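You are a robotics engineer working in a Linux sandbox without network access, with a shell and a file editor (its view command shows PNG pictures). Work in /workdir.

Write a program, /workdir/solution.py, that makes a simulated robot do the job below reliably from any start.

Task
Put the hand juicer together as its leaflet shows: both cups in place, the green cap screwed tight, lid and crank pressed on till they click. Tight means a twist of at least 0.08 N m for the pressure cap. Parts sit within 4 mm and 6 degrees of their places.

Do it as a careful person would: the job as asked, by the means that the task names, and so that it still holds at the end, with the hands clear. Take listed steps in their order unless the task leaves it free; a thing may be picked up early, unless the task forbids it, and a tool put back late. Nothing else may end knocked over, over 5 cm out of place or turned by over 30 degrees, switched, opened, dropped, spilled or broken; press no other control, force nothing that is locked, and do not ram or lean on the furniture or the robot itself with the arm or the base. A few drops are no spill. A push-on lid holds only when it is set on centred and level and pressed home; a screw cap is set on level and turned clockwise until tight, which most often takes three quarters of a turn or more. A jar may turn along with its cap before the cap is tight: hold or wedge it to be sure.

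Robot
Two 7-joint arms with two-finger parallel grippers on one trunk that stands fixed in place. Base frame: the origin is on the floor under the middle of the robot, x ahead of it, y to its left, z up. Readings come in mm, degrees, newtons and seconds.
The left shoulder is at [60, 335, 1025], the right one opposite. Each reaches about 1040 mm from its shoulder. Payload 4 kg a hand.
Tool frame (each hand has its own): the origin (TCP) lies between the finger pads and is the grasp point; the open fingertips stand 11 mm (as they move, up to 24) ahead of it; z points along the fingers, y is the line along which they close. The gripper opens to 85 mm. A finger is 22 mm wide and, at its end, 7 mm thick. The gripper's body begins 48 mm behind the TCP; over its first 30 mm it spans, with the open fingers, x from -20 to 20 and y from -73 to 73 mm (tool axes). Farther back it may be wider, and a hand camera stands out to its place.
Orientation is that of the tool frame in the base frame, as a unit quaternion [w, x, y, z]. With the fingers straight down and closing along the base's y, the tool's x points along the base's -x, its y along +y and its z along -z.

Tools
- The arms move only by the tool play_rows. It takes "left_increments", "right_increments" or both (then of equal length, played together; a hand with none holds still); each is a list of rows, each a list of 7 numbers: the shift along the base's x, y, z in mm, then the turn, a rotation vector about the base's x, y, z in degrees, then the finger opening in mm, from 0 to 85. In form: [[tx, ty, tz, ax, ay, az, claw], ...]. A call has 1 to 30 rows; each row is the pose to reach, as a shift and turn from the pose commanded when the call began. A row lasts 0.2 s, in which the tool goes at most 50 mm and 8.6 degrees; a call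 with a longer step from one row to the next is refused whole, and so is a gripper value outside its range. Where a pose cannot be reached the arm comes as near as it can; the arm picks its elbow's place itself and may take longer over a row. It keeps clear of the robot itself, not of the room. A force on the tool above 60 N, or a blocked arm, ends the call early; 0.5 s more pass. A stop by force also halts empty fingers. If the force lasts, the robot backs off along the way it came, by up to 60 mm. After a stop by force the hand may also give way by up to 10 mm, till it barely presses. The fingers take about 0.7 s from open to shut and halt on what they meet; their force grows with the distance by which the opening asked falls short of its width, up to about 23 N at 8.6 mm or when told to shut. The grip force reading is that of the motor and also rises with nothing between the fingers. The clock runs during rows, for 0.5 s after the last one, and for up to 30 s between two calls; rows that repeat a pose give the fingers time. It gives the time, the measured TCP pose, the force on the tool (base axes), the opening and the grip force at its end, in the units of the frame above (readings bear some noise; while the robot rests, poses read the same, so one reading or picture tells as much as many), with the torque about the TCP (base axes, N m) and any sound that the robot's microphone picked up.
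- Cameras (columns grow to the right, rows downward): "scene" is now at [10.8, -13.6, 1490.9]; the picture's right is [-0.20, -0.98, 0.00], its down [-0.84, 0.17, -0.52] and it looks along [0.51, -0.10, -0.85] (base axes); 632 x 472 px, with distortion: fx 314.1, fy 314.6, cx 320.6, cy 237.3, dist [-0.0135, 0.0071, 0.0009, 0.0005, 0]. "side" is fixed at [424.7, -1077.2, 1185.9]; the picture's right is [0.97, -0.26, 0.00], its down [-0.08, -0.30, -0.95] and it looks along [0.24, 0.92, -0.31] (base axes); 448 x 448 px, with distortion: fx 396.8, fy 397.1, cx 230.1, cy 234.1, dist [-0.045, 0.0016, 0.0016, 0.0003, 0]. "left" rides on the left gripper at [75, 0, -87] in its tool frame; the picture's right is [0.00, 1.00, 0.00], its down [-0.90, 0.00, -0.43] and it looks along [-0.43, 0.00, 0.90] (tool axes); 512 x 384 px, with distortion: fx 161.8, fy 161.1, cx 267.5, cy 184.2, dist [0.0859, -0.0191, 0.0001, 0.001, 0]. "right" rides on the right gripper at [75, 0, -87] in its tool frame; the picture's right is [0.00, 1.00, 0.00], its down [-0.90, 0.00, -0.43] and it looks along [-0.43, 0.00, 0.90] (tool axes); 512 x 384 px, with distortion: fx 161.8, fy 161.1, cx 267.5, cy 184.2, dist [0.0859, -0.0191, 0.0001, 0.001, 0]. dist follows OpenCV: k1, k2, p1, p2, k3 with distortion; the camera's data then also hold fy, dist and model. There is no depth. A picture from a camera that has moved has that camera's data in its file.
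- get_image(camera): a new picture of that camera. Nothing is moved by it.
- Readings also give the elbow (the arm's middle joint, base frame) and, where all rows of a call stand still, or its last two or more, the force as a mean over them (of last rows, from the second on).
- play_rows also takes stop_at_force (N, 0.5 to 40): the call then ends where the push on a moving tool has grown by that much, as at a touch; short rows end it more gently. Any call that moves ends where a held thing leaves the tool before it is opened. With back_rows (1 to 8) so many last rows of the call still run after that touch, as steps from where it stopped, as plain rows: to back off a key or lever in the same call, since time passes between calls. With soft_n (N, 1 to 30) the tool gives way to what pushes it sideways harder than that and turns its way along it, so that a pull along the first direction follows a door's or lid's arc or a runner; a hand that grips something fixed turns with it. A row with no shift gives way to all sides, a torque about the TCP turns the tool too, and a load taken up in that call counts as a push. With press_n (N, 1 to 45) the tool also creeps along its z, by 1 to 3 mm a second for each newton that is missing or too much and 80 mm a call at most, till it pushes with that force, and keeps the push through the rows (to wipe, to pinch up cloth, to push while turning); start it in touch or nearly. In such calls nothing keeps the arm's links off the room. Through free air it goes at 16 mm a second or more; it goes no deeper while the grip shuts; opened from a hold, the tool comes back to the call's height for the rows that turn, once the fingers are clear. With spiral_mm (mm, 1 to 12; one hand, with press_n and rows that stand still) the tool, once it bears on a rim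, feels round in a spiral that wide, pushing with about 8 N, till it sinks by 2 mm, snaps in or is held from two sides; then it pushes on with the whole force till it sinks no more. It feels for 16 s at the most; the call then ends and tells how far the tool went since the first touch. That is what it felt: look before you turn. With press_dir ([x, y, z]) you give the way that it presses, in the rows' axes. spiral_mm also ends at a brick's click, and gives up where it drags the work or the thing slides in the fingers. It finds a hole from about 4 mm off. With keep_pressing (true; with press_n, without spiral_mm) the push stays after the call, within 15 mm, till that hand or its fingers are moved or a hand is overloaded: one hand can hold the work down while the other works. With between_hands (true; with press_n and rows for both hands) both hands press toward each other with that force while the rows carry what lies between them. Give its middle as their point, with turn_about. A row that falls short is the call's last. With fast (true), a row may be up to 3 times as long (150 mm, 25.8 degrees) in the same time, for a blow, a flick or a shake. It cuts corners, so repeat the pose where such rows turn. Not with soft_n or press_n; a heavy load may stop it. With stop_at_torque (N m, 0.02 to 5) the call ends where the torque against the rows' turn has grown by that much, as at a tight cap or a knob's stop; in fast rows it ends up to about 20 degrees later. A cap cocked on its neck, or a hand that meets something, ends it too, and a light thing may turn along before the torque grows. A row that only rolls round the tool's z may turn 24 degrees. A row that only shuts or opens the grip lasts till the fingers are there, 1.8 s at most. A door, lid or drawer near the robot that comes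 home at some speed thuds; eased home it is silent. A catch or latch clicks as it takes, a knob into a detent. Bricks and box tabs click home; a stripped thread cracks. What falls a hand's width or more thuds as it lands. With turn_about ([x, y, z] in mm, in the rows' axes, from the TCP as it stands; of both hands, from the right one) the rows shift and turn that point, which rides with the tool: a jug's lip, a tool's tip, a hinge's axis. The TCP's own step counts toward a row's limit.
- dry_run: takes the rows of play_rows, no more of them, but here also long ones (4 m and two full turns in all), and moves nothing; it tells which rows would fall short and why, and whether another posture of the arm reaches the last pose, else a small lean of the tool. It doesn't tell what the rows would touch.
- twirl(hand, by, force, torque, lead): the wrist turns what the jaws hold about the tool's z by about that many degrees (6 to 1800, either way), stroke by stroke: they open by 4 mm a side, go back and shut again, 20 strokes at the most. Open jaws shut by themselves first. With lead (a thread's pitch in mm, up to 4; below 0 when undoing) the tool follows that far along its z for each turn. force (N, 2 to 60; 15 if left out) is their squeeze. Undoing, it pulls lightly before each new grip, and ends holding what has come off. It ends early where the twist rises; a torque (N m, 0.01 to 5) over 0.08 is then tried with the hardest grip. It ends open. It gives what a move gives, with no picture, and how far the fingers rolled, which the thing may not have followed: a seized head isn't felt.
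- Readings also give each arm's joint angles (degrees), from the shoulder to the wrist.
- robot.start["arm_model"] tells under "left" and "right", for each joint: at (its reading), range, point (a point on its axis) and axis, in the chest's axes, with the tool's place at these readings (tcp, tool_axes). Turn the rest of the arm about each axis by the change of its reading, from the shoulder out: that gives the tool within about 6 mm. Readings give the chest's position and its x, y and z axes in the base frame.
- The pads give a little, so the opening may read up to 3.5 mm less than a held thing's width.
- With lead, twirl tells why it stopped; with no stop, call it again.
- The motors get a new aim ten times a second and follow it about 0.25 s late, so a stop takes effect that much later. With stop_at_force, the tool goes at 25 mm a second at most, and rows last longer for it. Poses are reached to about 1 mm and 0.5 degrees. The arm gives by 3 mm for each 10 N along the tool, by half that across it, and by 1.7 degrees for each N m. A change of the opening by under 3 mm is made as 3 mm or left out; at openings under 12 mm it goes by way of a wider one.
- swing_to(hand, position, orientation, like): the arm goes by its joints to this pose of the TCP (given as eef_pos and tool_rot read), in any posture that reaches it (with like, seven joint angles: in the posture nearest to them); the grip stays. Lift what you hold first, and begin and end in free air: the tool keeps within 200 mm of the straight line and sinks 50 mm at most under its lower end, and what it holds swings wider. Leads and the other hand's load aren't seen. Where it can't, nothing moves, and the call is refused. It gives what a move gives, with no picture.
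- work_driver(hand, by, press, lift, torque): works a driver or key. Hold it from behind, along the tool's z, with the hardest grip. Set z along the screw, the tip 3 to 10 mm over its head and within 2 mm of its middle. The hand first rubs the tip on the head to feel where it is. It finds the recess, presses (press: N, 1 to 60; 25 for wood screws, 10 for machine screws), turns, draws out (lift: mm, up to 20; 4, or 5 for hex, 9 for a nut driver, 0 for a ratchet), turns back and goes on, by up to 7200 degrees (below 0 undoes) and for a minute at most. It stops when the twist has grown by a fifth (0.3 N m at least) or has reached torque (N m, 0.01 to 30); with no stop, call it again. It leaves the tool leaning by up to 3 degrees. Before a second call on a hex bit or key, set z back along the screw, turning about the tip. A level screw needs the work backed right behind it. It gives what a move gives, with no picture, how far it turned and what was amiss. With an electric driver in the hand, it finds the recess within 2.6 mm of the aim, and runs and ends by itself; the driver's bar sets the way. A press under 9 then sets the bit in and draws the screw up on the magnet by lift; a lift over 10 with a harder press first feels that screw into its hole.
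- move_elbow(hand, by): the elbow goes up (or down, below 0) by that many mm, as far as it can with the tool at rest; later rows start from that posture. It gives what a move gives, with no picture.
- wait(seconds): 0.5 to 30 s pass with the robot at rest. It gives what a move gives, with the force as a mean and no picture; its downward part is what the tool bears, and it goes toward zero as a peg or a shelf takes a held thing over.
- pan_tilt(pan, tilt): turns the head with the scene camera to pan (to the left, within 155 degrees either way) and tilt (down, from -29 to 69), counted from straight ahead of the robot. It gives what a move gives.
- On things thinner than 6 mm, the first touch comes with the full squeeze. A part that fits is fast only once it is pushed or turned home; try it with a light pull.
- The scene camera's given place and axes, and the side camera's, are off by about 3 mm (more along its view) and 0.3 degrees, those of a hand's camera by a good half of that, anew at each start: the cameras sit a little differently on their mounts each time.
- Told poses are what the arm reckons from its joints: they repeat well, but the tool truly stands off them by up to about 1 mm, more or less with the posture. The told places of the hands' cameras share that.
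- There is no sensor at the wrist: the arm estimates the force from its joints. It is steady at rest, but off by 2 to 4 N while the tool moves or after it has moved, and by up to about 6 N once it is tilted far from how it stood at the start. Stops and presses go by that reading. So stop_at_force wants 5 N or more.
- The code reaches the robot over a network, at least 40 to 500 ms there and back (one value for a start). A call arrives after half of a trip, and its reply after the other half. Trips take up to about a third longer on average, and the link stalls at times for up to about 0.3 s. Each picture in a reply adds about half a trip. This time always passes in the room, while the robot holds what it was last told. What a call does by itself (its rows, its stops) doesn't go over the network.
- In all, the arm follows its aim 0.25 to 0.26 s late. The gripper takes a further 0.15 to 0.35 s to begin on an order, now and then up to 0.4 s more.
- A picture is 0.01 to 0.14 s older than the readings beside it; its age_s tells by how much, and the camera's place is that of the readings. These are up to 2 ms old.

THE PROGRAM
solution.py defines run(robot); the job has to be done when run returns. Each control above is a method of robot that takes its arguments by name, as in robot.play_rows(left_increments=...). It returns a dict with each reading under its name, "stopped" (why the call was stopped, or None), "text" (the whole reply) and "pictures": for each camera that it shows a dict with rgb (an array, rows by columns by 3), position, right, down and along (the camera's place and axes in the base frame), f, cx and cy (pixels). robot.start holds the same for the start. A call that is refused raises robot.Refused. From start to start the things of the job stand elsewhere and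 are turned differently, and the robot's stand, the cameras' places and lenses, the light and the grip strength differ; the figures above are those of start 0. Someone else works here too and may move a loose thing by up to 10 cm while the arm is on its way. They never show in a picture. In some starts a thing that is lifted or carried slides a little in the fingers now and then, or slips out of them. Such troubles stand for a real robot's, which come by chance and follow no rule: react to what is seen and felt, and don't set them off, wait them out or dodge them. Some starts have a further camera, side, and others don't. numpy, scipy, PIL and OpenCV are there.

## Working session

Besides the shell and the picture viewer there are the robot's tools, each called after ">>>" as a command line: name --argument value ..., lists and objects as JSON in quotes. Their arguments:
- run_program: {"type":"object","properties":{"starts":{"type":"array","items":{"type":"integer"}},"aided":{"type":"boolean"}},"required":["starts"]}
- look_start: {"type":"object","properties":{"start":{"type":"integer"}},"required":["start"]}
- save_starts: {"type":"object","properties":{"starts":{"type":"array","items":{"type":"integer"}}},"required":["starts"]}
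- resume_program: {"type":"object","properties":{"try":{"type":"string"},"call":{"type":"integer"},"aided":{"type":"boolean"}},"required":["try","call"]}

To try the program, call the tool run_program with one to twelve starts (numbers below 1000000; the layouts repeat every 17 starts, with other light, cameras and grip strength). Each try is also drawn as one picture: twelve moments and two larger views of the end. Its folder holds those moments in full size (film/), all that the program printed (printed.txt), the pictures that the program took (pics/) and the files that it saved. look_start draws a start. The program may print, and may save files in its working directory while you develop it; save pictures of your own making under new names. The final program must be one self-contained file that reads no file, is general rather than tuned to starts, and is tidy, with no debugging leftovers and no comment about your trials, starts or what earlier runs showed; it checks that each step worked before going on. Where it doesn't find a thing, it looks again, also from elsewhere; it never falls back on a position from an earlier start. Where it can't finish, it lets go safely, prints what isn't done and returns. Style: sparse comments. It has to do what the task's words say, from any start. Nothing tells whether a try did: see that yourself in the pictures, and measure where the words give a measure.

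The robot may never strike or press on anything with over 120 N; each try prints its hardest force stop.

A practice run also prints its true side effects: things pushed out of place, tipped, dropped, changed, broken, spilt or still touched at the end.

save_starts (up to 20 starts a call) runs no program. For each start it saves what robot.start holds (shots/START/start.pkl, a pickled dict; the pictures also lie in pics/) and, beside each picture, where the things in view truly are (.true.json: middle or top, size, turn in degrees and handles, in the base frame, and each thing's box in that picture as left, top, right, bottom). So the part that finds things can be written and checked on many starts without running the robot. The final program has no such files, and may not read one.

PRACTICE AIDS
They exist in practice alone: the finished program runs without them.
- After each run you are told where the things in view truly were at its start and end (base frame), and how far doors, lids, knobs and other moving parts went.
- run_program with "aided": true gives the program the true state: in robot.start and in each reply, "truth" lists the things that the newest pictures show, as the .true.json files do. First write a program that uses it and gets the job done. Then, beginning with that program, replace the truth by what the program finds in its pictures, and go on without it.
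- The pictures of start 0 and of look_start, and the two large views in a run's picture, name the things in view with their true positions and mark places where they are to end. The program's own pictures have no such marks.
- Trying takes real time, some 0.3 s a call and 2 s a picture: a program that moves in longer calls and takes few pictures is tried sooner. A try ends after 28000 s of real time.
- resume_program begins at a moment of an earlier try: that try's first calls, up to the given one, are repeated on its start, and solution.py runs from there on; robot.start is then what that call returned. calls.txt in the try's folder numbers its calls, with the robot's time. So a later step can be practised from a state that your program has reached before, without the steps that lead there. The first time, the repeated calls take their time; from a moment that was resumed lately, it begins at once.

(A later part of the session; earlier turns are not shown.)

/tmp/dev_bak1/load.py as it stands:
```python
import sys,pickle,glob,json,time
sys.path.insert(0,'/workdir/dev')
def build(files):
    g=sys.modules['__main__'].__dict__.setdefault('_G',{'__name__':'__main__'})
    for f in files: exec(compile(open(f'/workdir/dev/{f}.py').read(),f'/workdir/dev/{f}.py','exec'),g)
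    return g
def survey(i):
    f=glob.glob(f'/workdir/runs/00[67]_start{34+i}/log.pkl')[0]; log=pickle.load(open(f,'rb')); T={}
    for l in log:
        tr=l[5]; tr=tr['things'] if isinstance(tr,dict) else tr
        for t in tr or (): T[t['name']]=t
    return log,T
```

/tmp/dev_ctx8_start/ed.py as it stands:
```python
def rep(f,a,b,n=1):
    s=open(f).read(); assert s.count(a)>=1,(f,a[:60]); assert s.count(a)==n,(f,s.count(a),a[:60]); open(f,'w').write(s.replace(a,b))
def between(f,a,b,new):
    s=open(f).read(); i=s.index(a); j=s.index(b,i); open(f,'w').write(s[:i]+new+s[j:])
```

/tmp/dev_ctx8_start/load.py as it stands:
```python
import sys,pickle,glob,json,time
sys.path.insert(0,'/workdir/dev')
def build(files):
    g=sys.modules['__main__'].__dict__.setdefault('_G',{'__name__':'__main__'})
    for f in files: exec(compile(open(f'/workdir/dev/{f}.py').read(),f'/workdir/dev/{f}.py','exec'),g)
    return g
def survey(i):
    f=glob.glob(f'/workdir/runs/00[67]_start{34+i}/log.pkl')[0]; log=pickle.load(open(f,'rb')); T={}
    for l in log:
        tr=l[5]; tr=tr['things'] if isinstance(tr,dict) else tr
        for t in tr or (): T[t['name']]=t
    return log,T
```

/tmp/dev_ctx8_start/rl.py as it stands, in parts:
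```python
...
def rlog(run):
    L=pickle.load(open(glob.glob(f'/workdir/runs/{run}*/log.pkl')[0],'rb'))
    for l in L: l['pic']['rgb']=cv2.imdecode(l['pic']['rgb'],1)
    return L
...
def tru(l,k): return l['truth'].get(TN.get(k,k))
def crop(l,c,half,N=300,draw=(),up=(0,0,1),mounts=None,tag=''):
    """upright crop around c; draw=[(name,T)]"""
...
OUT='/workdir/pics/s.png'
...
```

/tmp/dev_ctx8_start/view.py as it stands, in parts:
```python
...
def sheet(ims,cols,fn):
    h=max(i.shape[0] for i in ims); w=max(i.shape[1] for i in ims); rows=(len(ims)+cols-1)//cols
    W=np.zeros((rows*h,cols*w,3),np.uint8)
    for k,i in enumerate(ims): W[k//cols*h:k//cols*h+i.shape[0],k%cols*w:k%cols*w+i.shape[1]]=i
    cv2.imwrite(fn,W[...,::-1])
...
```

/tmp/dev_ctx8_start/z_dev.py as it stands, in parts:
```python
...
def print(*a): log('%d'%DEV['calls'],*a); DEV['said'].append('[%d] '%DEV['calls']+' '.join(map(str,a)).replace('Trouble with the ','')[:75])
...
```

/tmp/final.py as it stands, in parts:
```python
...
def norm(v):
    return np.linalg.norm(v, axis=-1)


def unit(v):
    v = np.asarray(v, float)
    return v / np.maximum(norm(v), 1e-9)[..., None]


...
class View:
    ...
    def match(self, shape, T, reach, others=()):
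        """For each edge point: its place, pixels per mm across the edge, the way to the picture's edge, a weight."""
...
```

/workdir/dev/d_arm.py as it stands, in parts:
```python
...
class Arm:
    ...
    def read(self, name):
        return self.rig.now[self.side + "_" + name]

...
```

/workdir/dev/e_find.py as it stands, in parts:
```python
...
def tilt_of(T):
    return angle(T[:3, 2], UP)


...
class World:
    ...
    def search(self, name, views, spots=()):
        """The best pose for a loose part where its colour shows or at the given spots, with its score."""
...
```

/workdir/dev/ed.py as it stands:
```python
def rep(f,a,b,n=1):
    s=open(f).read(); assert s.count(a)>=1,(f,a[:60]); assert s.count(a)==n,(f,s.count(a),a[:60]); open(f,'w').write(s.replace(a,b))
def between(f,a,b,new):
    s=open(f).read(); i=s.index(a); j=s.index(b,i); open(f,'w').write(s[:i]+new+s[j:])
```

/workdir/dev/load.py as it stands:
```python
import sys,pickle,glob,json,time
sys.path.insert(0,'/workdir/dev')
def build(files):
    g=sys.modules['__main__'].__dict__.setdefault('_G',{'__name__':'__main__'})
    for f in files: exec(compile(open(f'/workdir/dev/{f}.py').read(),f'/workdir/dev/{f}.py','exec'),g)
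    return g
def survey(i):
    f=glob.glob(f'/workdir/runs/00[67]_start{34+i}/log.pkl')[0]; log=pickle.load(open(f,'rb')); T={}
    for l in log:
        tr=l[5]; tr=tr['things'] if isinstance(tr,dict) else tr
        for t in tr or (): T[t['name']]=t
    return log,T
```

```bash
cd /workdir/dev; cat > t.py <<'E'
from rl import *
L=rlog('045_start258')
ims=[]
for l in L:
    if 456<=l['call']<=476:
        t=tru(l,'auger')
        ims.append(crop(l,t['centre'],110,400))
sheet(ims,3,OUT)
E
python3 t.py; grep -h "in hand auger" ../runs/04[1345]*/notes.txt | cut -c1-130 | awk 'NR<=70'
```

```text
355 617s in hand auger: support=[0.65 74.7] moved=[-0.87 0.01 0.01 -0.48 0.65 -0.13] err[-0.6 0.1 0.4] tilt 0:1
363 626s in hand auger: support=[0.56 290.0] moved=[-0.28 0.09 0.29 0.54 -0.22 0.15] err[-1.1 -0.4 0.0] tilt 0:0
338 680s in hand auger: support=[0.36 136.5] moved=[3.8 0.26 -0.88 0.09 7.4 0.01] err[-0.2 0.6 -1.2] tilt 0:0
346 692s in hand auger: support=[0.45 303.6] moved=[-2.4 -0.85 -0.20 0.03 -7.8 -0.00] err[8.1 4.4 -1.8] tilt 0:7
431 672s in hand auger: support=[0.55 124.1] moved=[-0.45 -0.20 1.6 -0.31 0.77 -0.04] err[-0.1 -0.8 -0.4] tilt 0:0
439 680s in hand auger: support=[0.57 342.7] moved=[0.28 0.51 -1.5 0.52 -0.39 0.07] err[-0.3 -0.4 -2.4] tilt 0:1
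322 550s in hand auger: support=[0.54 145.9] moved=[-0.41 0.47 0.54 -0.28 0.36 0.00] err[-0.2 0.1 -1.0] tilt 0:0
330 560s in hand auger: support=[0.39 393.0] moved=[-0.37 0.67 -0.11 0.09 0.13 0.00] err[-0.9 0.2 -0.4] tilt 0:0
322 606s in hand auger: support=[0.59 142.0] moved=[-0.23 0.08 1.3 0.02 0.48 -0.00] err[0.3 -0.3 0.1] tilt 0:0
330 618s in hand auger: support=[0.53 361.9] moved=[-0.60 0.85 -0.75 0.71 0.38 0.00] err[-0.6 0.5 -1.9] tilt 0:1
452 803s in hand auger: support=[0.55 118.8] moved=[-2.9 0.44 4.0 -0.17 1.2 -0.02] err[0.5 -0.8 0.0] tilt 0:0
461 816s in hand auger: support=[0.43 359.4] moved=[1.5 1.0 1.7 1.8 -1.3 0.24] err[-1.1 -0.6 -4.6] tilt 0:1
432 773s in hand auger: support=[0.51 153.4] moved=[-1.2 0.27 1.9 -0.03 0.48 -0.00] err[-0.4 -1.0 0.2] tilt 0:1
439 784s in hand auger: support=[0.56 359.2] moved=[0.97 -0.03 -1.4 0.28 -0.36 -0.00] err[-0.2 -0.2 -2.1] tilt 0:1
348 580s in hand auger: support=[0.77 146.0] moved=[-1.4 -0.23 0.00 -0.35 0.51 0.00] err[-1.4 0.1 -0.8] tilt 0:0
356 592s in hand auger: support=[0.50 359.9] moved=[1.0 -0.22 -0.23 0.13 -0.17 -0.00] err[-0.6 0.4 -0.6] tilt 0:1
334 531s in hand auger: support=[0.45 143.5] moved=[-0.63 0.57 0.92 0.19 0.57 -0.00] err[0.2 -0.6 -0.2] tilt 0:0
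342 541s in hand auger: support=[0.48 382.1] moved=[0.86 -0.29 -0.47 -0.46 0.28 0.01] err[-1.0 -0.3 -0.7] tilt 0:0
359 737s in hand auger: support=[0.60 114.6] moved=[-0.88 0.03 1.3 0.35 0.54 0.05] err[0.1 -0.0 0.0] tilt 0:0
367 748s in hand auger: support=[0.57 341.5] moved=[0.58 -0.51 -0.80 -0.90 -0.28 -0.12] err[0.1 -0.0 -1.1] tilt 0:1
322 555s in hand auger: support=[0.44 148.8] moved=[-0.15 -0.34 1.4 -0.21 0.52 0.00] err[-0.2 -0.3 0.3] tilt 0:0
330 567s in hand auger: support=[0.59 359.7] moved=[-0.74 -0.18 -0.80 -0.10 0.01 0.00] err[-0.0 0.6 -1.4] tilt 0:0
336 644s in hand auger: support=[0.53 158.7] moved=[0.74 -0.22 0.94 -0.66 0.24 0.00] err[-0.5 0.9 -0.1] tilt 0:0
344 657s in hand auger: support=[0.59 382.2] moved=[0.24 0.29 -0.20 0.51 0.24 -0.00] err[0.4 -0.4 -0.7] tilt 0:1
354 566s in hand auger: support=[0.60 76.6] moved=[-0.38 -0.13 0.48 0.34 -0.15 0.10] err[-0.3 -1.1 0.4] tilt 0:0
363 579s in hand auger: support=[0.53 291.9] moved=[-0.46 0.27 -0.21 0.26 -0.52 0.08] err[-0.0 -0.4 -0.5] tilt 0:0
371 589s in hand auger: support=[0.42 137.3] moved=[3.2 0.58 -0.28 -0.54 7.1 -0.08] err[0.0 0.2 -0.0] tilt 0:0
379 598s in hand auger: support=[0.46 306.0] moved=[-3.2 -0.69 0.41 0.50 -7.1 0.07] err[8.3 3.6 -0.0] tilt 0:7
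434 839s in hand auger: support=[0.49 117.1] moved=[-0.86 -0.07 0.80 -0.35 0.92 -0.05] err[0.2 -0.5 -0.1] tilt 0:1
442 850s in hand auger: support=[0.54 336.0] moved=[-0.60 -0.06 -0.46 0.66 -0.34 0.09] err[1.1 -0.8 -1.0] tilt 0:1
339 550s in hand auger: support=[0.56 149.5] moved=[-1.6 -0.05 0.77 -0.03 0.79 -0.00] err[0.3 -0.3 -0.0] tilt 0:0
348 560s in hand auger: support=[0.52 393.3] moved=[-0.13 0.53 -0.05 -0.18 0.24 0.00] err[-0.4 -0.5 -1.6] tilt 0:0
332 583s in hand auger: support=[0.68 142.3] moved=[-0.16 -0.44 0.57 -0.33 0.87 0.00] err[0.6 0.3 0.3] tilt 0:1
340 595s in hand auger: support=[0.52 361.4] moved=[-0.74 0.35 2.7 0.20 -1.1 0.01] err[-1.5 -0.7 2.4] tilt 0:2
381 779s in hand auger: support=[0.68 150.4] moved=[-0.32 -0.52 0.85 -0.19 0.12 -0.00] err[-0.4 -0.5 -0.4] tilt 0:0
389 794s in hand auger: support=[0.49 360.8] moved=[-1.5 -0.62 -0.65 -1.0 1.4 0.02] err[-0.1 -0.2 -1.3] tilt 0:0
347 577s in hand auger: support=[0.47 110.6] moved=[-0.90 -0.19 1.4 0.19 0.99 0.03] err[0.1 -0.4 -0.4] tilt 0:0
355 587s in hand auger: support=[0.52 328.1] moved=[0.55 0.04 -0.57 -0.52 -0.92 -0.07] err[0.1 -0.7 -1.7] tilt 0:1
351 601s in hand auger: support=[0.79 151.1] moved=[0.31 -0.23 -0.11 -0.09 0.37 0.00] err[-0.7 -0.2 -1.1] tilt 0:0
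360 616s in hand auger: support=[0.48 358.2] moved=[0.69 0.13 -0.10 -0.23 -0.83 -0.00] err[-0.4 -1.2 -0.7] tilt 0:1
343 545s in hand auger: support=[0.48 145.6] moved=[-0.04 0.16 1.1 0.55 0.42 -0.00] err[-0.8 0.3 0.1] tilt 0:0
351 554s in hand auger: support=[0.52 390.5] moved=[1.3 -0.10 -1.0 -1.1 -0.11 0.01] err[-0.0 -0.3 -2.1] tilt 0:0
414 650s in hand auger: support=[0.56 124.7] moved=[-0.01 -0.22 1.1 0.19 0.91 0.03] err[-0.1 -0.7 -0.1] tilt 0:0
422 660s in hand auger: support=[0.59 341.6] moved=[0.58 0.15 -0.67 -0.23 -1.2 -0.03] err[0.1 0.6 -0.5] tilt 0:1
346 639s in hand auger: support=[0.60 145.3] moved=[0.00 -0.40 0.53 0.32 0.50 -0.00] err[-0.6 0.2 -0.0] tilt 0:0
354 652s in hand auger: support=[0.59 372.0] moved=[0.11 0.56 -0.10 0.02 0.15 0.00] err[-0.0 0.5 -0.8] tilt 0:0
408 657s in hand auger: support=[0.71 75.8] moved=[-0.91 -0.31 0.49 0.09 0.38 0.03] err[0.6 -0.5 0.2] tilt 0:0
416 667s in hand auger: support=[0.63 289.2] moved=[0.34 0.09 -0.81 0.27 -0.69 0.08] err[-0.3 -1.0 -0.7] tilt 0:0
332 692s in hand auger: support=[0.42 107.1] moved=[-3.5 0.02 4.8 -0.61 1.9 -0.12] err[0.4 0.3 0.5] tilt 0:1
340 705s in hand auger: support=[0.44 336.9] moved=[1.4 0.52 1.7 1.00 -2.1 0.20] err[-0.1 -0.2 -4.9] tilt 0:2
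490 842s in hand auger: support=[0.60 124.0] moved=[-1.2 -0.48 1.9 -0.14 1.0 -0.02] err[0.2 0.3 0.6] tilt 0:0
498 853s in hand auger: support=[0.57 339.3] moved=[1.8 0.44 -1.7 0.38 -1.0 0.05] err[-0.4 0.2 -2.6] tilt 0:1
359 630s in hand auger: support=[0.58 154.3] moved=[-0.44 0.19 0.86 -0.21 0.67 0.00] err[0.0 1.0 -0.5] tilt 0:0
368 642s in hand auger: support=[0.57 400.4] moved=[0.18 -0.69 0.18 0.05 0.07 0.00] err[-0.8 -0.2 -2.1] tilt 0:1
336 701s in hand auger: support=[0.68 144.6] moved=[0.17 0.11 1.3 0.01 1.1 -0.00] err[-0.2 0.1 -0.0] tilt 0:0
344 715s in hand auger: support=[0.52 359.4] moved=[-0.80 -0.01 -0.29 -0.04 -0.60 0.01] err[-1.1 -0.9 -0.9] tilt 0:1
372 696s in hand auger: support=[0.49 124.4] moved=[-0.61 0.29 1.5 -0.18 0.68 -0.03] err[0.3 -0.4 -0.1] tilt 0:1
381 710s in hand auger: support=[0.50 334.6] moved=[1.2 -0.19 0.01 0.72 -1.2 0.10] err[0.6 -1.1 -1.4] tilt 1:2
360 701s in hand auger: support=[0.35 117.4] moved=[-0.35 -0.12 1.2 -0.04 0.82 -0.01] err[-0.0 0.4 0.3] tilt 0:0
369 714s in hand auger: support=[0.54 336.6] moved=[0.79 -0.48 -0.95 -0.14 -0.80 -0.02] err[-0.5 -0.4 -2.2] tilt 0:1
330 596s in hand auger: support=[0.42 145.8] moved=[0.35 -0.11 0.93 0.21 0.08 -0.00] err[-0.5 0.3 -0.4] tilt 0:1
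338 609s in hand auger: support=[0.50 378.4] moved=[-0.19 -0.19 -0.32 -0.16 0.10 0.00] err[-0.4 -0.8 -1.4] tilt 0:0
435 773s in hand auger: support=[0.39 146.6] moved=[-1.0 0.16 0.17 0.19 0.74 -0.00] err[-0.4 -0.2 -1.2] tilt 0:0
442 784s in hand auger: support=[0.60 368.6] moved=[0.30 -0.58 -0.44 0.11 -0.38 -0.00] err[0.7 -0.2 -1.4] tilt 0:1
448 862s in hand auger: support=[0.70 143.9] moved=[-0.69 0.15 1.4 -0.29 0.20 0.00] err[-0.8 -0.2 0.8] tilt 0:0
456 875s in hand auger: support=[0.54 388.0] moved=[-0.32 0.21 -0.65 0.02 -0.66 -0.00] err[-0.9 0.5 -1.8] tilt 0:0
349 620s in hand auger: support=[0.50 112.4] moved=[-1.5 0.25 0.39 0.10 1.1 0.02] err[0.4 -0.1 -2.1] tilt 0:1
357 630s in hand auger: support=[0.55 321.6] moved=[1.8 -0.02 -1.8 0.37 -1.3 0.05] err[-0.8 0.0 -2.4] tilt 0:1
388 644s in hand auger: support=[0.43 146.6] moved=[0.14 -0.13 1.2 0.10 0.03 0.00] err[-0.2 -0.2 0.1] tilt 0:0
397 656s in hand auger: support=[0.46 372.9] moved=[-1.1 0.03 -0.34 0.22 1.1 -0.00] err[-0.2 -1.0 -1.5] tilt 0:0
```

View /workdir/pics/s.png

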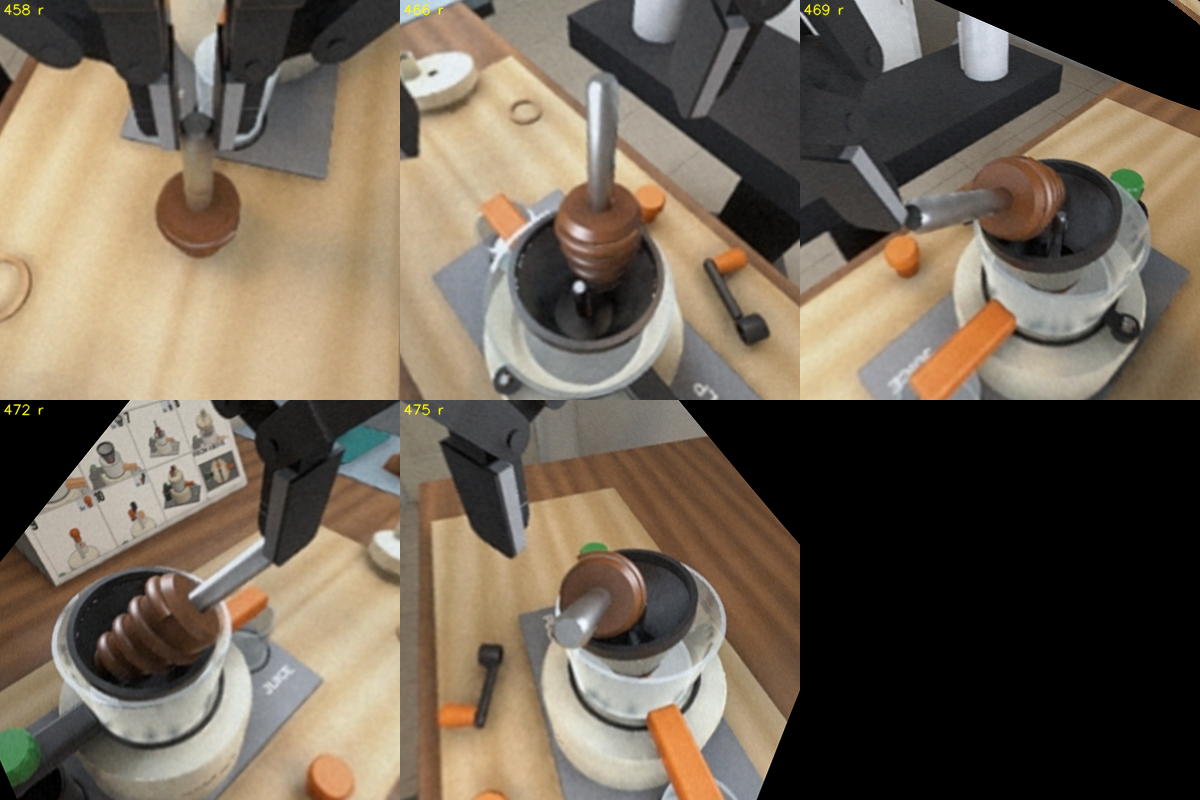

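```bash
cd /workdir/dev; cat > t.py <<'E'
import glob,re,pickle,numpy as np,os
for d in sorted(glob.glob('/workdir/runs/0[234][0-9]_start*')):
    if not os.path.exists(d+'/trace.pkl') or not os.path.exists(d+'/notes.txt'): continue
    N=open(d+'/notes.txt').read().split('\n')
    sl=[(int(m[1]),m[2],i) for i,l in enumerate(N) for m in [re.match(r'(\d+) Trouble with the (.*?): it slipped',l)] if m]
    if not sl: continue
    T=pickle.load(open(d+'/trace.pkl','rb'))
    cks=glob.glob(d+'/ck_*.pkl')
    if not cks: continue
    S=pickle.load(open(cks[0],'rb'))['poses']['stand'][:3,3]
    done=open(d+'/printed.txt').read()
    m=re.search(r'done (\d+)',done)
    for c,n,i in sl:
        t=[x for x in T if x[0]<=c][-1]
        side=min(t[5],key=lambda s:t[5][s][1]); P=t[5][side][0]
        nxt=next((l for l in N[i:] if 'located' in l),'')
        print(os.path.basename(d)[:3],os.path.basename(d)[9:],c,n,'r=%.0f z=%.0f'%(np.linalg.norm((P[:3,3]-S)[:2]),P[2,3]),'done',m and m[1],'|',' '.join(nxt.split()[-9:]).split(':',1)[-1][:60] if nxt else '')
E
python3 t.py
```

```text
025 77 388 crank r=146 z=808 done 10 | 0 yaw -0.4
025 77 410 crank r=144 z=980 done 10 | 0 yaw 0.2
025 80 324 lid r=361 z=836 done 10 | 0 yaw -1.1
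029 89 297 strainer r=247 z=1038 done 10 |  score=0.51 by=1.04 err[-0.5 -0.9 -0.7] tilt 70:70
029 89 399 lid r=332 z=1087 done 10 | 0 yaw -0.3
029 89 422 lid r=236 z=1087 done 10 | 0 yaw -2.2
029 89 505 crank r=290 z=856 done 10 |  score=0.55 by=0.48 err[-0.2 -0.4 -0.8] tilt 85:86
031 105 164 bowl r=229 z=953 done 3 | 0 yaw 0.0
031 117 425 lid r=263 z=1086 done 9 | 0 yaw -2.7
033 120 75 juice cup r=175 z=907 done 10 |  score=0.33 by=0.29 err[-30.4 83.5 0.1] tilt 0:0
033 122 198 cap r=264 z=924 done 10 |  score=0.71 by=0.32 err[0.6 -0.5 -0.4] tilt 180:180
034 121 72 juice cup r=117 z=932 done 10 |  score=0.69 by=0.47 err[-0.3 0.0 0.3] tilt 0:0
034 121 134 bowl r=323 z=909 done 10 | 0 yaw -0.5
034 121 390 strainer r=153 z=1065 done 10 |  score=0.65 by=0.30 err[0.3 -0.9 0.0] tilt 0:0
034 121 421 strainer r=151 z=1042 done 10 |  score=0.50 by=2.04 err[0.5 -0.0 -0.1] tilt 68:69
034 121 511 auger r=320 z=1112 done 10 |  score=0.48 by=0.40 err[0.1 -0.8 -0.4] tilt 2:0
034 121 682 crank r=273 z=856 done 10 | 0 yaw -0.1
034 126 113 bowl r=177 z=948 done 6 | 0 yaw -0.1
034 126 145 bowl r=262 z=914 done 6 | 0 yaw -0.4
034 126 325 seal r=118 z=1002 done 6 |  score=0.68 by=0.38 err[0.4 0.0 0.3] tilt 0:0
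034 126 388 strainer r=258 z=865 done 6 |  score=0.64 by=0.38 err[0.2 -0.3 -0.5] tilt 0:0
034 126 419 strainer r=155 z=1064 done 6 |  score=0.58 by=0.63 err[-0.5 -0.8 -0.2] tilt 0:0
034 126 485 auger r=293 z=1111 done 6 |  score=0.39 by=217.61 err[1016.3 -20.5 783.6] tilt 19:81
034 128 107 bowl r=170 z=949 done 10 | 0 yaw 0.9
034 128 350 strainer r=6 z=1066 done 10 |  score=0.49 by=0.54 err[0.4 0.4 0.3] tilt 70:71
034 128 444 auger r=325 z=1112 done 10 |  score=0.42 by=0.40 err[1.1 -0.2 -0.4] tilt 2:0
034 128 585 crank r=107 z=1082 done 10 | 0 yaw -0.1
034 129 42 pulp cup r=141 z=932 done 10 |  score=0.78 by=0.39 err[-0.4 -0.3 -0.4] tilt 0:0
034 129 106 juice cup r=178 z=908 done 10 |  score=0.43 by=0.47 err[0.0 -0.1 -0.6] tilt 87:88
034 129 200 bowl r=206 z=977 done 10 | 0 yaw -0.3
034 129 397 seal r=140 z=996 done 10 |  score=0.61 by=0.42 err[-0.1 0.2 0.4] tilt 0:180
034 129 501 auger r=178 z=1111 done 10 |  score=0.46 by=1.21 err[0.5 0.6 -0.6] tilt 88:90
034 129 690 crank r=298 z=857 done 10 | 0 yaw -0.4
034 135 76 juice cup r=117 z=932 done 1 |  score=0.29 by=0.90 err[0.2 0.2 -1.2] tilt 87:88
034 141 42 pulp cup r=147 z=932 done 10 |  score=0.59 by=3.35 err[-1.1 0.6 -0.3] tilt 0:0
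034 141 308 seal r=2 z=1002 done 10 |  score=0.56 by=0.56 err[-0.6 0.2 0.4] tilt 0:0
034 141 425 auger r=132 z=1111 done 10 |  score=0.42 by=93.42 err[-0.7 -1.1 -4.9] tilt 79:81
034 141 535 pusher r=185 z=1105 done 10 |  score=0.52 by=0.77 err[-0.1 0.5 -0.3] tilt 79:80
034 142 271 seal r=133 z=999 done 10 |  score=0.75 by=0.46 err[0.3 -0.3 0.2] tilt 0:0
034 142 370 auger r=142 z=1109 done 10 |  score=0.48 by=0.72 err[0.1 0.3 -0.1] tilt 0:0
034 142 481 pusher r=391 z=1079 done 10 |  score=0.55 by=0.55 err[-0.8 1.6 0.5] tilt 0:0
034 142 548 crank r=285 z=855 done 10 | 0 yaw 0.3
034 148 69 pulp cup r=117 z=932 done 10 |  score=0.71 by=0.38 err[0.4 0.6 -0.0] tilt 87:88
034 148 161 juice cup r=118 z=933 done 10 |  score=0.58 by=0.21 err[-0.2 -0.6 -0.1] tilt 0:0
034 148 225 bowl r=178 z=948 done 10 | 0 yaw 0.4
034 148 527 lid r=344 z=1111 done 10 | 0 yaw -1.2
034 148 601 pusher r=200 z=1080 done 10 |  score=0.50 by=0.69 err[-0.3 0.4 -0.5] tilt 80:80
034 148 668 crank r=187 z=894 done 10 |  score=0.62 by=0.91 err[0.4 -0.4 0.0] tilt 105:104
034 148 702 crank r=530 z=1030 done 10 | 0 yaw -0.2
037 155 369 lid r=384 z=1044 done 10 | 0 yaw 0.5
037 155 423 lid r=258 z=837 done 10 | 0 yaw 0.7
037 155 558 crank r=582 z=1030 done 10 | 0 yaw 0.7
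037 161 352 auger r=408 z=1081 done 10 |  score=0.47 by=1.15 err[0.5 0.7 -1.1] tilt 2:0
037 162 305 strainer r=141 z=1041 done 9 |  score=0.55 by=0.69 err[-0.3 -0.1 0.4] tilt 71:70
037 162 491 crank r=146 z=984 done 9 | 86 yaw 132.5
038 170 439 lid r=381 z=985 done 10 | 0 yaw -0.9
038 178 79 juice cup r=372 z=799 done 1 |  score=0.24 by=215.83 err[992.8 562.6 749.3] tilt 85:88
038 183 108 bowl r=385 z=952 done 10 | 0 yaw 0.7
038 183 139 bowl r=373 z=952 done 10 | 0 yaw 0.4
038 183 497 crank r=253 z=807 done 10 |  score=0.59 by=0.32 err[-0.2 0.5 -1.0] tilt 86:86
041 204 131 bowl r=290 z=952 done 10 | 0 yaw -0.4
041 204 488 lid r=183 z=1085 done 10 | 0 yaw 1.7
041 207 509 pusher r=35 z=1025 done 10 |  score=0.49 by=5.12 err[0.9 0.6 -1.5] tilt 79:80
041 207 627 crank r=319 z=833 done 10 | 0 yaw 0.4
043 217 78 juice cup r=119 z=983 done 10 |  score=0.67 by=0.62 err[0.2 -0.0 -0.1] tilt 0:0
043 217 402 lid r=396 z=837 done 10 | 11 yaw -0.9
045 251 111 bowl r=352 z=952 done 10 | 0 yaw 0.0
045 254 479 crank r=216 z=1054 done 10 |  score=0.56 by=0.23 err[-1.9 -1.9 -1.0] tilt 84:86
045 254 509 crank r=338 z=858 done 10 | 0 yaw 0.3
045 255 304 strainer r=313 z=858 done 10 |  score=0.48 by=0.58 err[-0.2 -0.2 -0.2] tilt 50:50
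045 255 332 strainer r=318 z=859 done 10 |  score=0.48 by=0.29 err[-0.3 0.7 -0.5] tilt 70:70
045 255 457 lid r=378 z=1062 done 10 | 0 yaw 0.9
045 255 487 lid r=162 z=1088 done 10 | 0 yaw 0.2
045 256 395 auger r=200 z=912 done 10 |  score=0.48 by=1.63 err[-0.1 0.1 -0.3] tilt 80:81
045 256 426 auger r=250 z=823 done 10 |  score=0.50 by=0.44 err[0.6 -0.3 1.0] tilt 80:81
045 257 294 strainer r=172 z=1040 done 10 |  score=0.48 by=4.71 err[-0.5 1.2 0.3] tilt 76:76
045 258 81 juice cup r=352 z=821 done 6 |  score=0.46 by=1.01 err[0.1 0.9 -0.2] tilt 88:88
045 258 461 auger r=5 z=1063 done 6 |  score=0.18 by=0.00 err[276.4 4.7 -174.8] tilt 81:52
```

```bash
cd /workdir/dev; cat thand2.py; grep -H "in hand" ../runs/04[1345]*/notes.txt ../runs/03[378]*/notes.txt | python3 -c "
import sys,re
for l in sys.stdin:
    m=re.search(r'moved=\[(.*?)\]',l); v=list(map(float,m[1].split()))
    if abs(v[4])>4.5 or abs(v[3])>4.5: print(l[8:].replace('/notes.txt','').strip()[:170])
"
```

```text
"""replays the in-hand fits of aided runs: first the single view after the pick, then the pair of views over the seat"""
from rl import *
import re,types
G['note']=lambda *a,**k:None
def one(d):
    run=d.split('/')[-1]; L=rlog(run); out=[]; by={l['call']:l for l in L}
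    txt=open(d+'/notes.txt').read(); pose=None
    for m in re.finditer(r'^(\d+) \S+ (gripped|in hand) ([a-z ]+):.*\n(\d+ \S+ base .*eyes=2)?',txt,re.M):
        c,what,name,two=int(m[1]),m[2],m[3],m[4]
        if what=='gripped': pose=None; n=0; continue
        ls=[by[c-1],by[c]] if two else [by[c]]
        tool,o=ls[0]['hands'][ls[0]['camera']]; W=World(); W.poses=dict(ls[-1]['poses'])
        if pose is None: pose=inv(tool)@W.poses[name]; pv=apply(inv(pose),(0,0,tip_of(o)-6))
        job=Job.__new__(Job); job.world=W
        job.load=types.SimpleNamespace(name=name,pose=pose,arm=types.SimpleNamespace(pose=tool),plan=types.SimpleNamespace(grasp=types.SimpleNamespace(point=pv)))
        V=[mkview(l) for l in ls]; job.in_hand(V,(-12,-6,6,12) if two and n else ()); pose=job.load.pose; n+=bool(two)
        t=tru(ls[-1],name); e=apply(W.poses[name],boxmid(name))-t['centre']
        if t['call']>=c-1: out.append((run[-3:],c,name,len(ls),round(float(norm(e)),1),round(float(e@unit(t['centre']-V[0].eye)),1)))
    return out
if __name__=='__main__':
    from multiprocessing import Pool
    R=sum(Pool(2).map(one,sorted(sum((glob.glob('/workdir/runs/%s*'%a) for a in sys.argv[1:]),[])),1),[])
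    print([r for r in R if r[4]>(3 if r[3]==2 else 5)])
    for n in LOOKS:
        for k in (1,2):
            a=np.array([r[4:] for r in R if r[2]==n and r[3]==k]); print(n,k,len(a),'err %.1f max %.1f bias %.1f'%(a[:,0].mean(),a[:,0].max(),np.median(a[:,1])),end=' | ')
        print()
041_start200:338 680s in hand auger: support=[0.36 136.5] moved=[3.8 0.26 -0.88 0.09 7.4 0.01] err[-0.2 0.6 -1.2] tilt 0:0
041_start200:346 692s in hand auger: support=[0.45 303.6] moved=[-2.4 -0.85 -0.20 0.03 -7.8 -0.00] err[8.1 4.4 -1.8] tilt 0:7
041_start201:227 350s in hand cap: support=[0.49 81.6] moved=[1.2 0.09 1.9 0.01 9.6 0.01] err[0.3 -0.4 1.2] tilt 90:90
041_start207:539 960s in hand pusher: support=[0.65 86.5] moved=[0.81 -0.40 1.8 -0.10 9.3 -0.08] err[0.6 0.8 -0.7] tilt 79:80
041_start207:542 967s in hand pusher: support=[0.73 132.1] moved=[-0.27 0.77 -3.6 -0.12 -10.3 -0.09] err[-0.6 -5.3 -1.4] tilt 0:10
041_start208:293 499s in hand strainer: support=[0.60 310.7] moved=[-7.6 -1.5 0.94 1.3 5.1 2.3] err[3.3 -1.2 2.7] tilt 0:8
041_start208:467 763s in hand crank: support=[0.69 411.8] moved=[0.20 0.74 -1.6 2.8 -6.3 -0.51] err[-0.1 -0.0 -0.1] tilt 0:4 yaw 1.0
041_start211:277 446s in hand seal: support=[0.47 319.6] moved=[3.6 0.10 -2.6 -0.15 -13.6 -0.03] err[-4.0 1.3 -6.4] tilt 0:1
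043_start216:174 267s in hand cap: support=[0.47 189.0] moved=[0.52 -0.16 0.31 -0.14 5.1 -0.04] err[-0.0 -1.6 -0.5] tilt 0:3
043_start217:371 589s in hand auger: support=[0.42 137.3] moved=[3.2 0.58 -0.28 -0.54 7.1 -0.08] err[0.0 0.2 -0.0] tilt 0:0
043_start217:379 598s in hand auger: support=[0.46 306.0] moved=[-3.2 -0.69 0.41 0.50 -7.1 0.07] err[8.3 3.6 -0.0] tilt 0:7
043_start218:223 431s in hand cap: support=[0.39 80.1] moved=[0.20 -0.24 1.4 -0.02 9.9 -0.02] err[0.3 -0.4 -0.2] tilt 90:91
043_start233:383 620s in hand strainer: support=[0.58 1165.4] moved=[-1.4 -3.0 4.6 1.7 -11.0 0.16] err[4.3 -7.1 2.0] tilt 1:12
044_start235:273 461s in hand cap: support=[0.48 83.8] moved=[0.09 -0.46 1.1 -0.04 9.9 -0.03] err[0.2 0.1 -0.4] tilt 90:90
044_start235:650 1126s in hand crank: support=[0.69 148.3] moved=[-2.5 -0.41 1.3 -0.62 4.7 5.4] err[-1.8 -2.7 -0.1] tilt 0:1 yaw 4.3
044_start236:480 858s in hand crank: support=[0.65 256.9] moved=[0.10 1.8 1.6 0.06 -4.6 -0.61] err[-0.0 3.6 -1.8] tilt 80:85
044_start237:378 782s in hand lid: support=[0.59 876.5] moved=[0.20 0.70 -1.8 0.08 4.7 1.1] err[-0.7 -0.3 1.7] tilt 0:4 yaw -0.1
044_start238:146 273s in hand cap: support=[0.35 162.6] moved=[0.62 -0.21 0.14 0.16 4.7 0.04] err[-0.6 1.4 -1.5] tilt 0:2
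044_start239:145 271s in hand cap: support=[0.35 150.7] moved=[0.53 -0.10 -1.3 0.15 11.3 0.03] err[-0.3 -0.0 0.7] tilt 0:1
044_start239:499 968s in hand crank: support=[0.60 134.0] moved=[1.3 0.10 -0.27 -0.27 -12.5 1.8] err[-0.2 -1.9 0.7] tilt 0:1 yaw 2.8
044_start239:507 980s in hand crank: support=[0.55 338.4] moved=[-2.9 -0.07 -0.87 -0.14 12.7 1.2] err[3.0 -3.1 7.5] tilt 0:12 yaw 1.6
044_start240:440 794s in hand crank: support=[0.64 196.0] moved=[-1.3 -0.26 -1.1 -1.2 5.2 0.01] err[0.6 -1.8 -1.1] tilt 89:86
044_start242:293 576s in hand seal: support=[0.37 298.7] moved=[-3.6 -0.10 0.62 0.72 -5.7 0.07] err[2.4 2.2 -10.1] tilt 0:3
045_start250:304 488s in hand seal: support=[0.58 201.0] moved=[0.03 -0.61 1.8 0.27 -9.2 0.06] err[1.0 0.3 -0.3] tilt 0:1
045_start250:516 821s in hand crank: support=[0.51 134.7] moved=[2.6 -0.07 -2.0 0.11 -12.8 -1.4] err[2.1 2.0 0.1] tilt 0:0 yaw -2.4
045_start250:524 832s in hand crank: support=[0.60 352.4] moved=[-3.6 0.13 0.83 0.45 13.4 -1.8] err[2.7 2.6 9.4] tilt 0:13 yaw -2.4
045_start252:234 355s in hand cap: support=[0.52 79.4] moved=[0.17 -0.39 0.96 -0.03 9.9 -0.03] err[-0.1 -0.8 -1.3] tilt 90:90
045_start252:595 923s in hand crank: support=[0.59 368.3] moved=[0.32 0.67 -2.0 -3.3 -5.3 -2.0] err[-2.3 -1.9 -2.2] tilt 0:3 yaw -6.9
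045_start255:269 444s in hand seal: support=[0.54 188.9] moved=[-0.52 0.12 1.5 0.25 -7.7 0.01] err[0.4 0.1 0.9] tilt 0:0
045_start255:276 454s in hand seal: support=[0.52 282.9] moved=[0.36 -0.21 -0.98 -0.18 6.6 -0.02] err[0.4 0.4 -1.1] tilt 0:7
045_start255:361 642s in hand strainer: support=[0.40 291.3] moved=[0.25 -0.20 0.76 -0.13 -13.6 0.61] err[-1.2 2.1 -2.4] tilt 70:70
045_start255:365 650s in hand strainer: support=[0.69 314.6] moved=[0.11 -0.85 -2.7 1.1 13.5 -0.08] err[-2.7 -6.8 -2.3] tilt 0:15
045_start256:144 231s in hand cap: support=[0.47 157.6] moved=[1.1 -0.19 -1.1 -0.37 4.9 -0.09] err[-0.3 0.6 -1.5] tilt 0:1
045_start256:309 527s in hand strainer: support=[0.24 356.1] moved=[-2.9 0.04 -0.18 0.03 -7.5 -0.39] err[-2.3 1.6 0.7] tilt 70:71
045_start256:313 533s in hand strainer: support=[0.50 334.7] moved=[4.2 -0.68 -2.6 0.02 5.8 -0.15] err[0.3 -1.8 -5.9] tilt 69:62
045_start256:340 579s in hand strainer: support=[0.83 401.3] moved=[-1.4 1.6 -1.3 1.4 6.1 0.07] err[-1.3 -0.1 0.0] tilt 0:5
045_start258:458 819s in hand auger: support=[0.41 193.5] moved=[5.6 -0.61 0.16 -0.03 8.9 0.00] err[-1.5 0.9 26.7] tilt 0:1
033_start122:397 664s in hand seal: support=[0.45 285.8] moved=[2.2 -0.16 -3.3 0.09 5.3 -0.01] err[-0.5 -0.7 -1.9] tilt 5:3
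033_start125:151 277s in hand cap: support=[0.53 119.0] moved=[0.92 0.12 -0.13 -0.27 -9.4 -0.02] err[0.4 0.2 0.3] tilt 9:0
033_start125:158 285s in hand cap: support=[0.45 142.6] moved=[-1.1 0.06 0.60 -0.25 11.1 -0.02] err[0.3 1.3 -0.8] tilt 11:9
033_start131:39 87s in hand cap: support=[0.45 78.5] moved=[4.3 0.47 -3.8 0.06 -12.0 0.02] err[1.8 -0.9 5.1] tilt 12:1
033_start131:309 557s in hand seal: support=[0.67 193.2] moved=[-2.2 -0.36 5.1 -0.44 -10.9 -0.10] err[1.7 2.5 -4.9] tilt 11:5
033_start131:316 566s in hand seal: support=[0.48 308.2] moved=[0.34 0.18 -0.16 0.76 -5.7 0.32] err[-0.4 0.7 -5.1] tilt 6:8
033_start131:380 662s in hand auger: support=[0.50 273.0] moved=[-3.1 -0.21 0.87 -0.97 -5.5 -0.25] err[-0.5 0.6 -0.7] tilt 5:4
033_start132:447 787s in hand crank: support=[0.62 343.5] moved=[-0.19 -0.09 2.2 -0.95 8.2 -0.33] err[0.5 -0.5 -0.8] tilt 8:0 yaw 0.0
033_start133:225 413s in hand cap: support=[0.50 111.6] moved=[-1.4 -0.69 -0.41 0.03 -11.0 0.02] err[0.8 -0.8 4.6] tilt 11:1
037_start154:311 513s in hand strainer: support=[0.25 372.6] moved=[-0.61 -0.12 2.2 -0.02 -5.6 0.20] err[-2.2 2.5 -0.9] tilt 71:71
037_start154:315 518s in hand strainer: support=[0.46 355.1] moved=[3.1 -0.12 -0.83 0.01 5.6 -0.22] err[0.1 0.1 -6.5] tilt 69:64
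037_start154:342 561s in hand strainer: support=[0.79 409.6] moved=[-1.3 2.2 -1.7 1.9 7.2 0.39] err[-1.0 -0.6 -1.8] tilt 0:6
038_start170:173 282s in hand cap: support=[0.48 73.7] moved=[3.8 0.27 -3.7 0.06 -12.1 0.03] err[-0.8 0.5 0.9] tilt 0:0
038_start170:180 290s in hand cap: support=[0.46 156.9] moved=[-2.8 -0.19 2.7 -0.22 15.4 -0.08] err[0.1 -1.0 5.1] tilt 0:12
038_start171:317 611s in hand strainer: support=[0.80 405.2] moved=[0.18 2.2 -3.0 0.67 5.7 -0.60] err[-1.7 1.0 -2.4] tilt 0:6
038_start183:533 1018s in hand crank: support=[0.55 317.6] moved=[-0.57 -0.39 3.1 -0.39 9.6 0.40] err[0.8 -1.2 -0.2] tilt 0:2 yaw -0.4
038_start186:401 760s in hand lid: support=[0.65 878.4] moved=[-0.72 0.70 -1.0 -0.03 4.8 0.51] err[-0.1 0.0 1.9] tilt 0:5 yaw -0.3
```

```bash
cd /workdir/dev; cat > t.py <<'E'
from ed import *
rep('thand2.py',"round(float(e@unit(t['centre']-V[0].eye)),1)))","round(float(e@unit(t['centre']-V[0].eye)),1),round(abs(tilt_of(W.poses[name])-t['tilt']) if name!='seal' else 0,1)))")
rep('thand2.py',"print([r for r in R if r[4]>(3 if r[3]==2 else 5)])","print([r for r in R if r[4]>(3 if r[3]==2 else 5) or r[6]>5])")
rep('thand2.py',"""'err %.1f max %.1f bias %.1f'%(a[:,0].mean(),a[:,0].max(),np.median(a[:,1]))""","""'err %.1f max %.1f bias %.1f tilt %.1f'%(a[:,0].mean(),a[:,0].max(),np.median(a[:,1]),a[:,2].mean())""")
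E
python3 t.py; time python3 thand2.py 044 045 041
```

```text
[('200', 338, 'auger', 1, 9.5, -3.0, np.float64(7.4)), ('202', 83, 'juice cup', 2, 3.5, 2.4, np.float64(0.8)), ('204', 461, 'auger', 2, 6.0, 5.8, np.float64(1.4)), ('207', 539, 'pusher', 1, 4.8, 0.5, np.float64(10.3)), ('208', 289, 'strainer', 1, 5.5, -4.5, np.float64(5.4)), ('234', 332, 'auger', 1, 5.1, 5.0, np.float64(0.9)), ('234', 340, 'auger', 2, 6.4, 6.0, np.float64(0.3)), ('235', 273, 'cap', 1, 2.2, 0.6, np.float64(9.7)), ('235', 276, 'cap', 1, 2.0, 1.0, np.float64(9.7)), ('235', 650, 'crank', 1, 5.1, 5.0, np.float64(3.9)), ('239', 499, 'crank', 1, 8.9, -8.8, np.float64(11.9)), ('241', 99, 'juice cup', 1, 8.4, 8.1, np.float64(1.3)), ('241', 104, 'juice cup', 1, 5.2, 5.0, np.float64(0.2)), ('241', 378, 'strainer', 1, 6.0, 5.4, np.float64(0.2)), ('241', 382, 'strainer', 1, 5.5, 5.1, np.float64(0.4)), ('250', 516, 'crank', 1, 11.2, -10.9, np.float64(12.8)), ('252', 234, 'cap', 1, 3.1, 1.5, np.float64(9.4)), ('252', 238, 'cap', 1, 3.2, 0.0, np.float64(9.7)), ('255', 49, 'pulp cup', 2, 3.3, 2.6, np.float64(3.6)), ('255', 276, 'seal', 2, 4.5, 4.4, 0), ('255', 361, 'strainer', 1, 8.5, -1.6, np.float64(12.7)), ('255', 430, 'auger', 2, 5.9, 5.7, np.float64(1.0)), ('256', 309, 'strainer', 1, 6.8, 6.6, np.float64(5.9)), ('256', 336, 'strainer', 1, 1.6, -0.0, np.float64(5.4)), ('256', 394, 'auger', 1, 25.5, -25.4, np.float64(1.4)), ('258', 76, 'juice cup', 1, 7.8, 7.3, np.float64(0.7)), ('258', 401, 'strainer', 1, 5.7, 5.4, np.float64(0.3)), ('258', 405, 'strainer', 1, 6.1, 5.5, np.float64(1.1)), ('258', 458, 'auger', 1, 29.5, -29.4, np.float64(7.6)), ('259', 79, 'juice cup', 2, 4.2, 4.1, np.float64(0.0))]
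bowl 1 38 err 0.8 max 1.5 bias -0.1 tilt 0.3 | bowl 2 36 err 0.9 max 1.7 bias -0.5 tilt 0.4 | 
lid 1 38 err 1.1 max 2.4 bias 0.6 tilt 0.6 | lid 2 35 err 1.0 max 1.9 bias 0.6 tilt 0.3 | 
strainer 1 64 err 1.9 max 8.5 bias 0.3 tilt 0.9 | strainer 2 37 err 1.1 max 2.0 bias 0.5 tilt 0.4 | 
pulp cup 1 48 err 1.3 max 2.7 bias 0.8 tilt 0.4 | pulp cup 2 36 err 1.1 max 3.3 bias 0.2 tilt 0.6 | 
auger 1 39 err 3.5 max 29.5 bias 1.2 tilt 1.0 | auger 2 35 err 1.5 max 6.4 bias 0.5 tilt 0.5 | 
seal 1 36 err 1.1 max 2.6 bias -0.4 tilt 0.0 | seal 2 47 err 1.1 max 4.5 bias -0.1 tilt 0.0 | 
pusher 1 38 err 1.5 max 4.8 bias 0.8 tilt 0.8 | pusher 2 35 err 0.7 max 1.8 bias 0.0 tilt 0.7 | 
crank 1 122 err 1.7 max 11.2 bias 0.1 tilt 1.3 | crank 2 34 err 1.1 max 2.1 bias 0.1 tilt 0.5 | 
cap 1 58 err 1.6 max 4.9 bias 1.0 tilt 1.5 | cap 2 36 err 1.0 max 2.2 bias 0.3 tilt 0.9 | 
juice cup 1 51 err 1.5 max 8.4 bias 0.7 tilt 0.5 | juice cup 2 36 err 1.1 max 4.2 bias 0.3 tilt 0.4 | 
real	2m24.372s
user	4m37.584s
sys	0m2.261s
```

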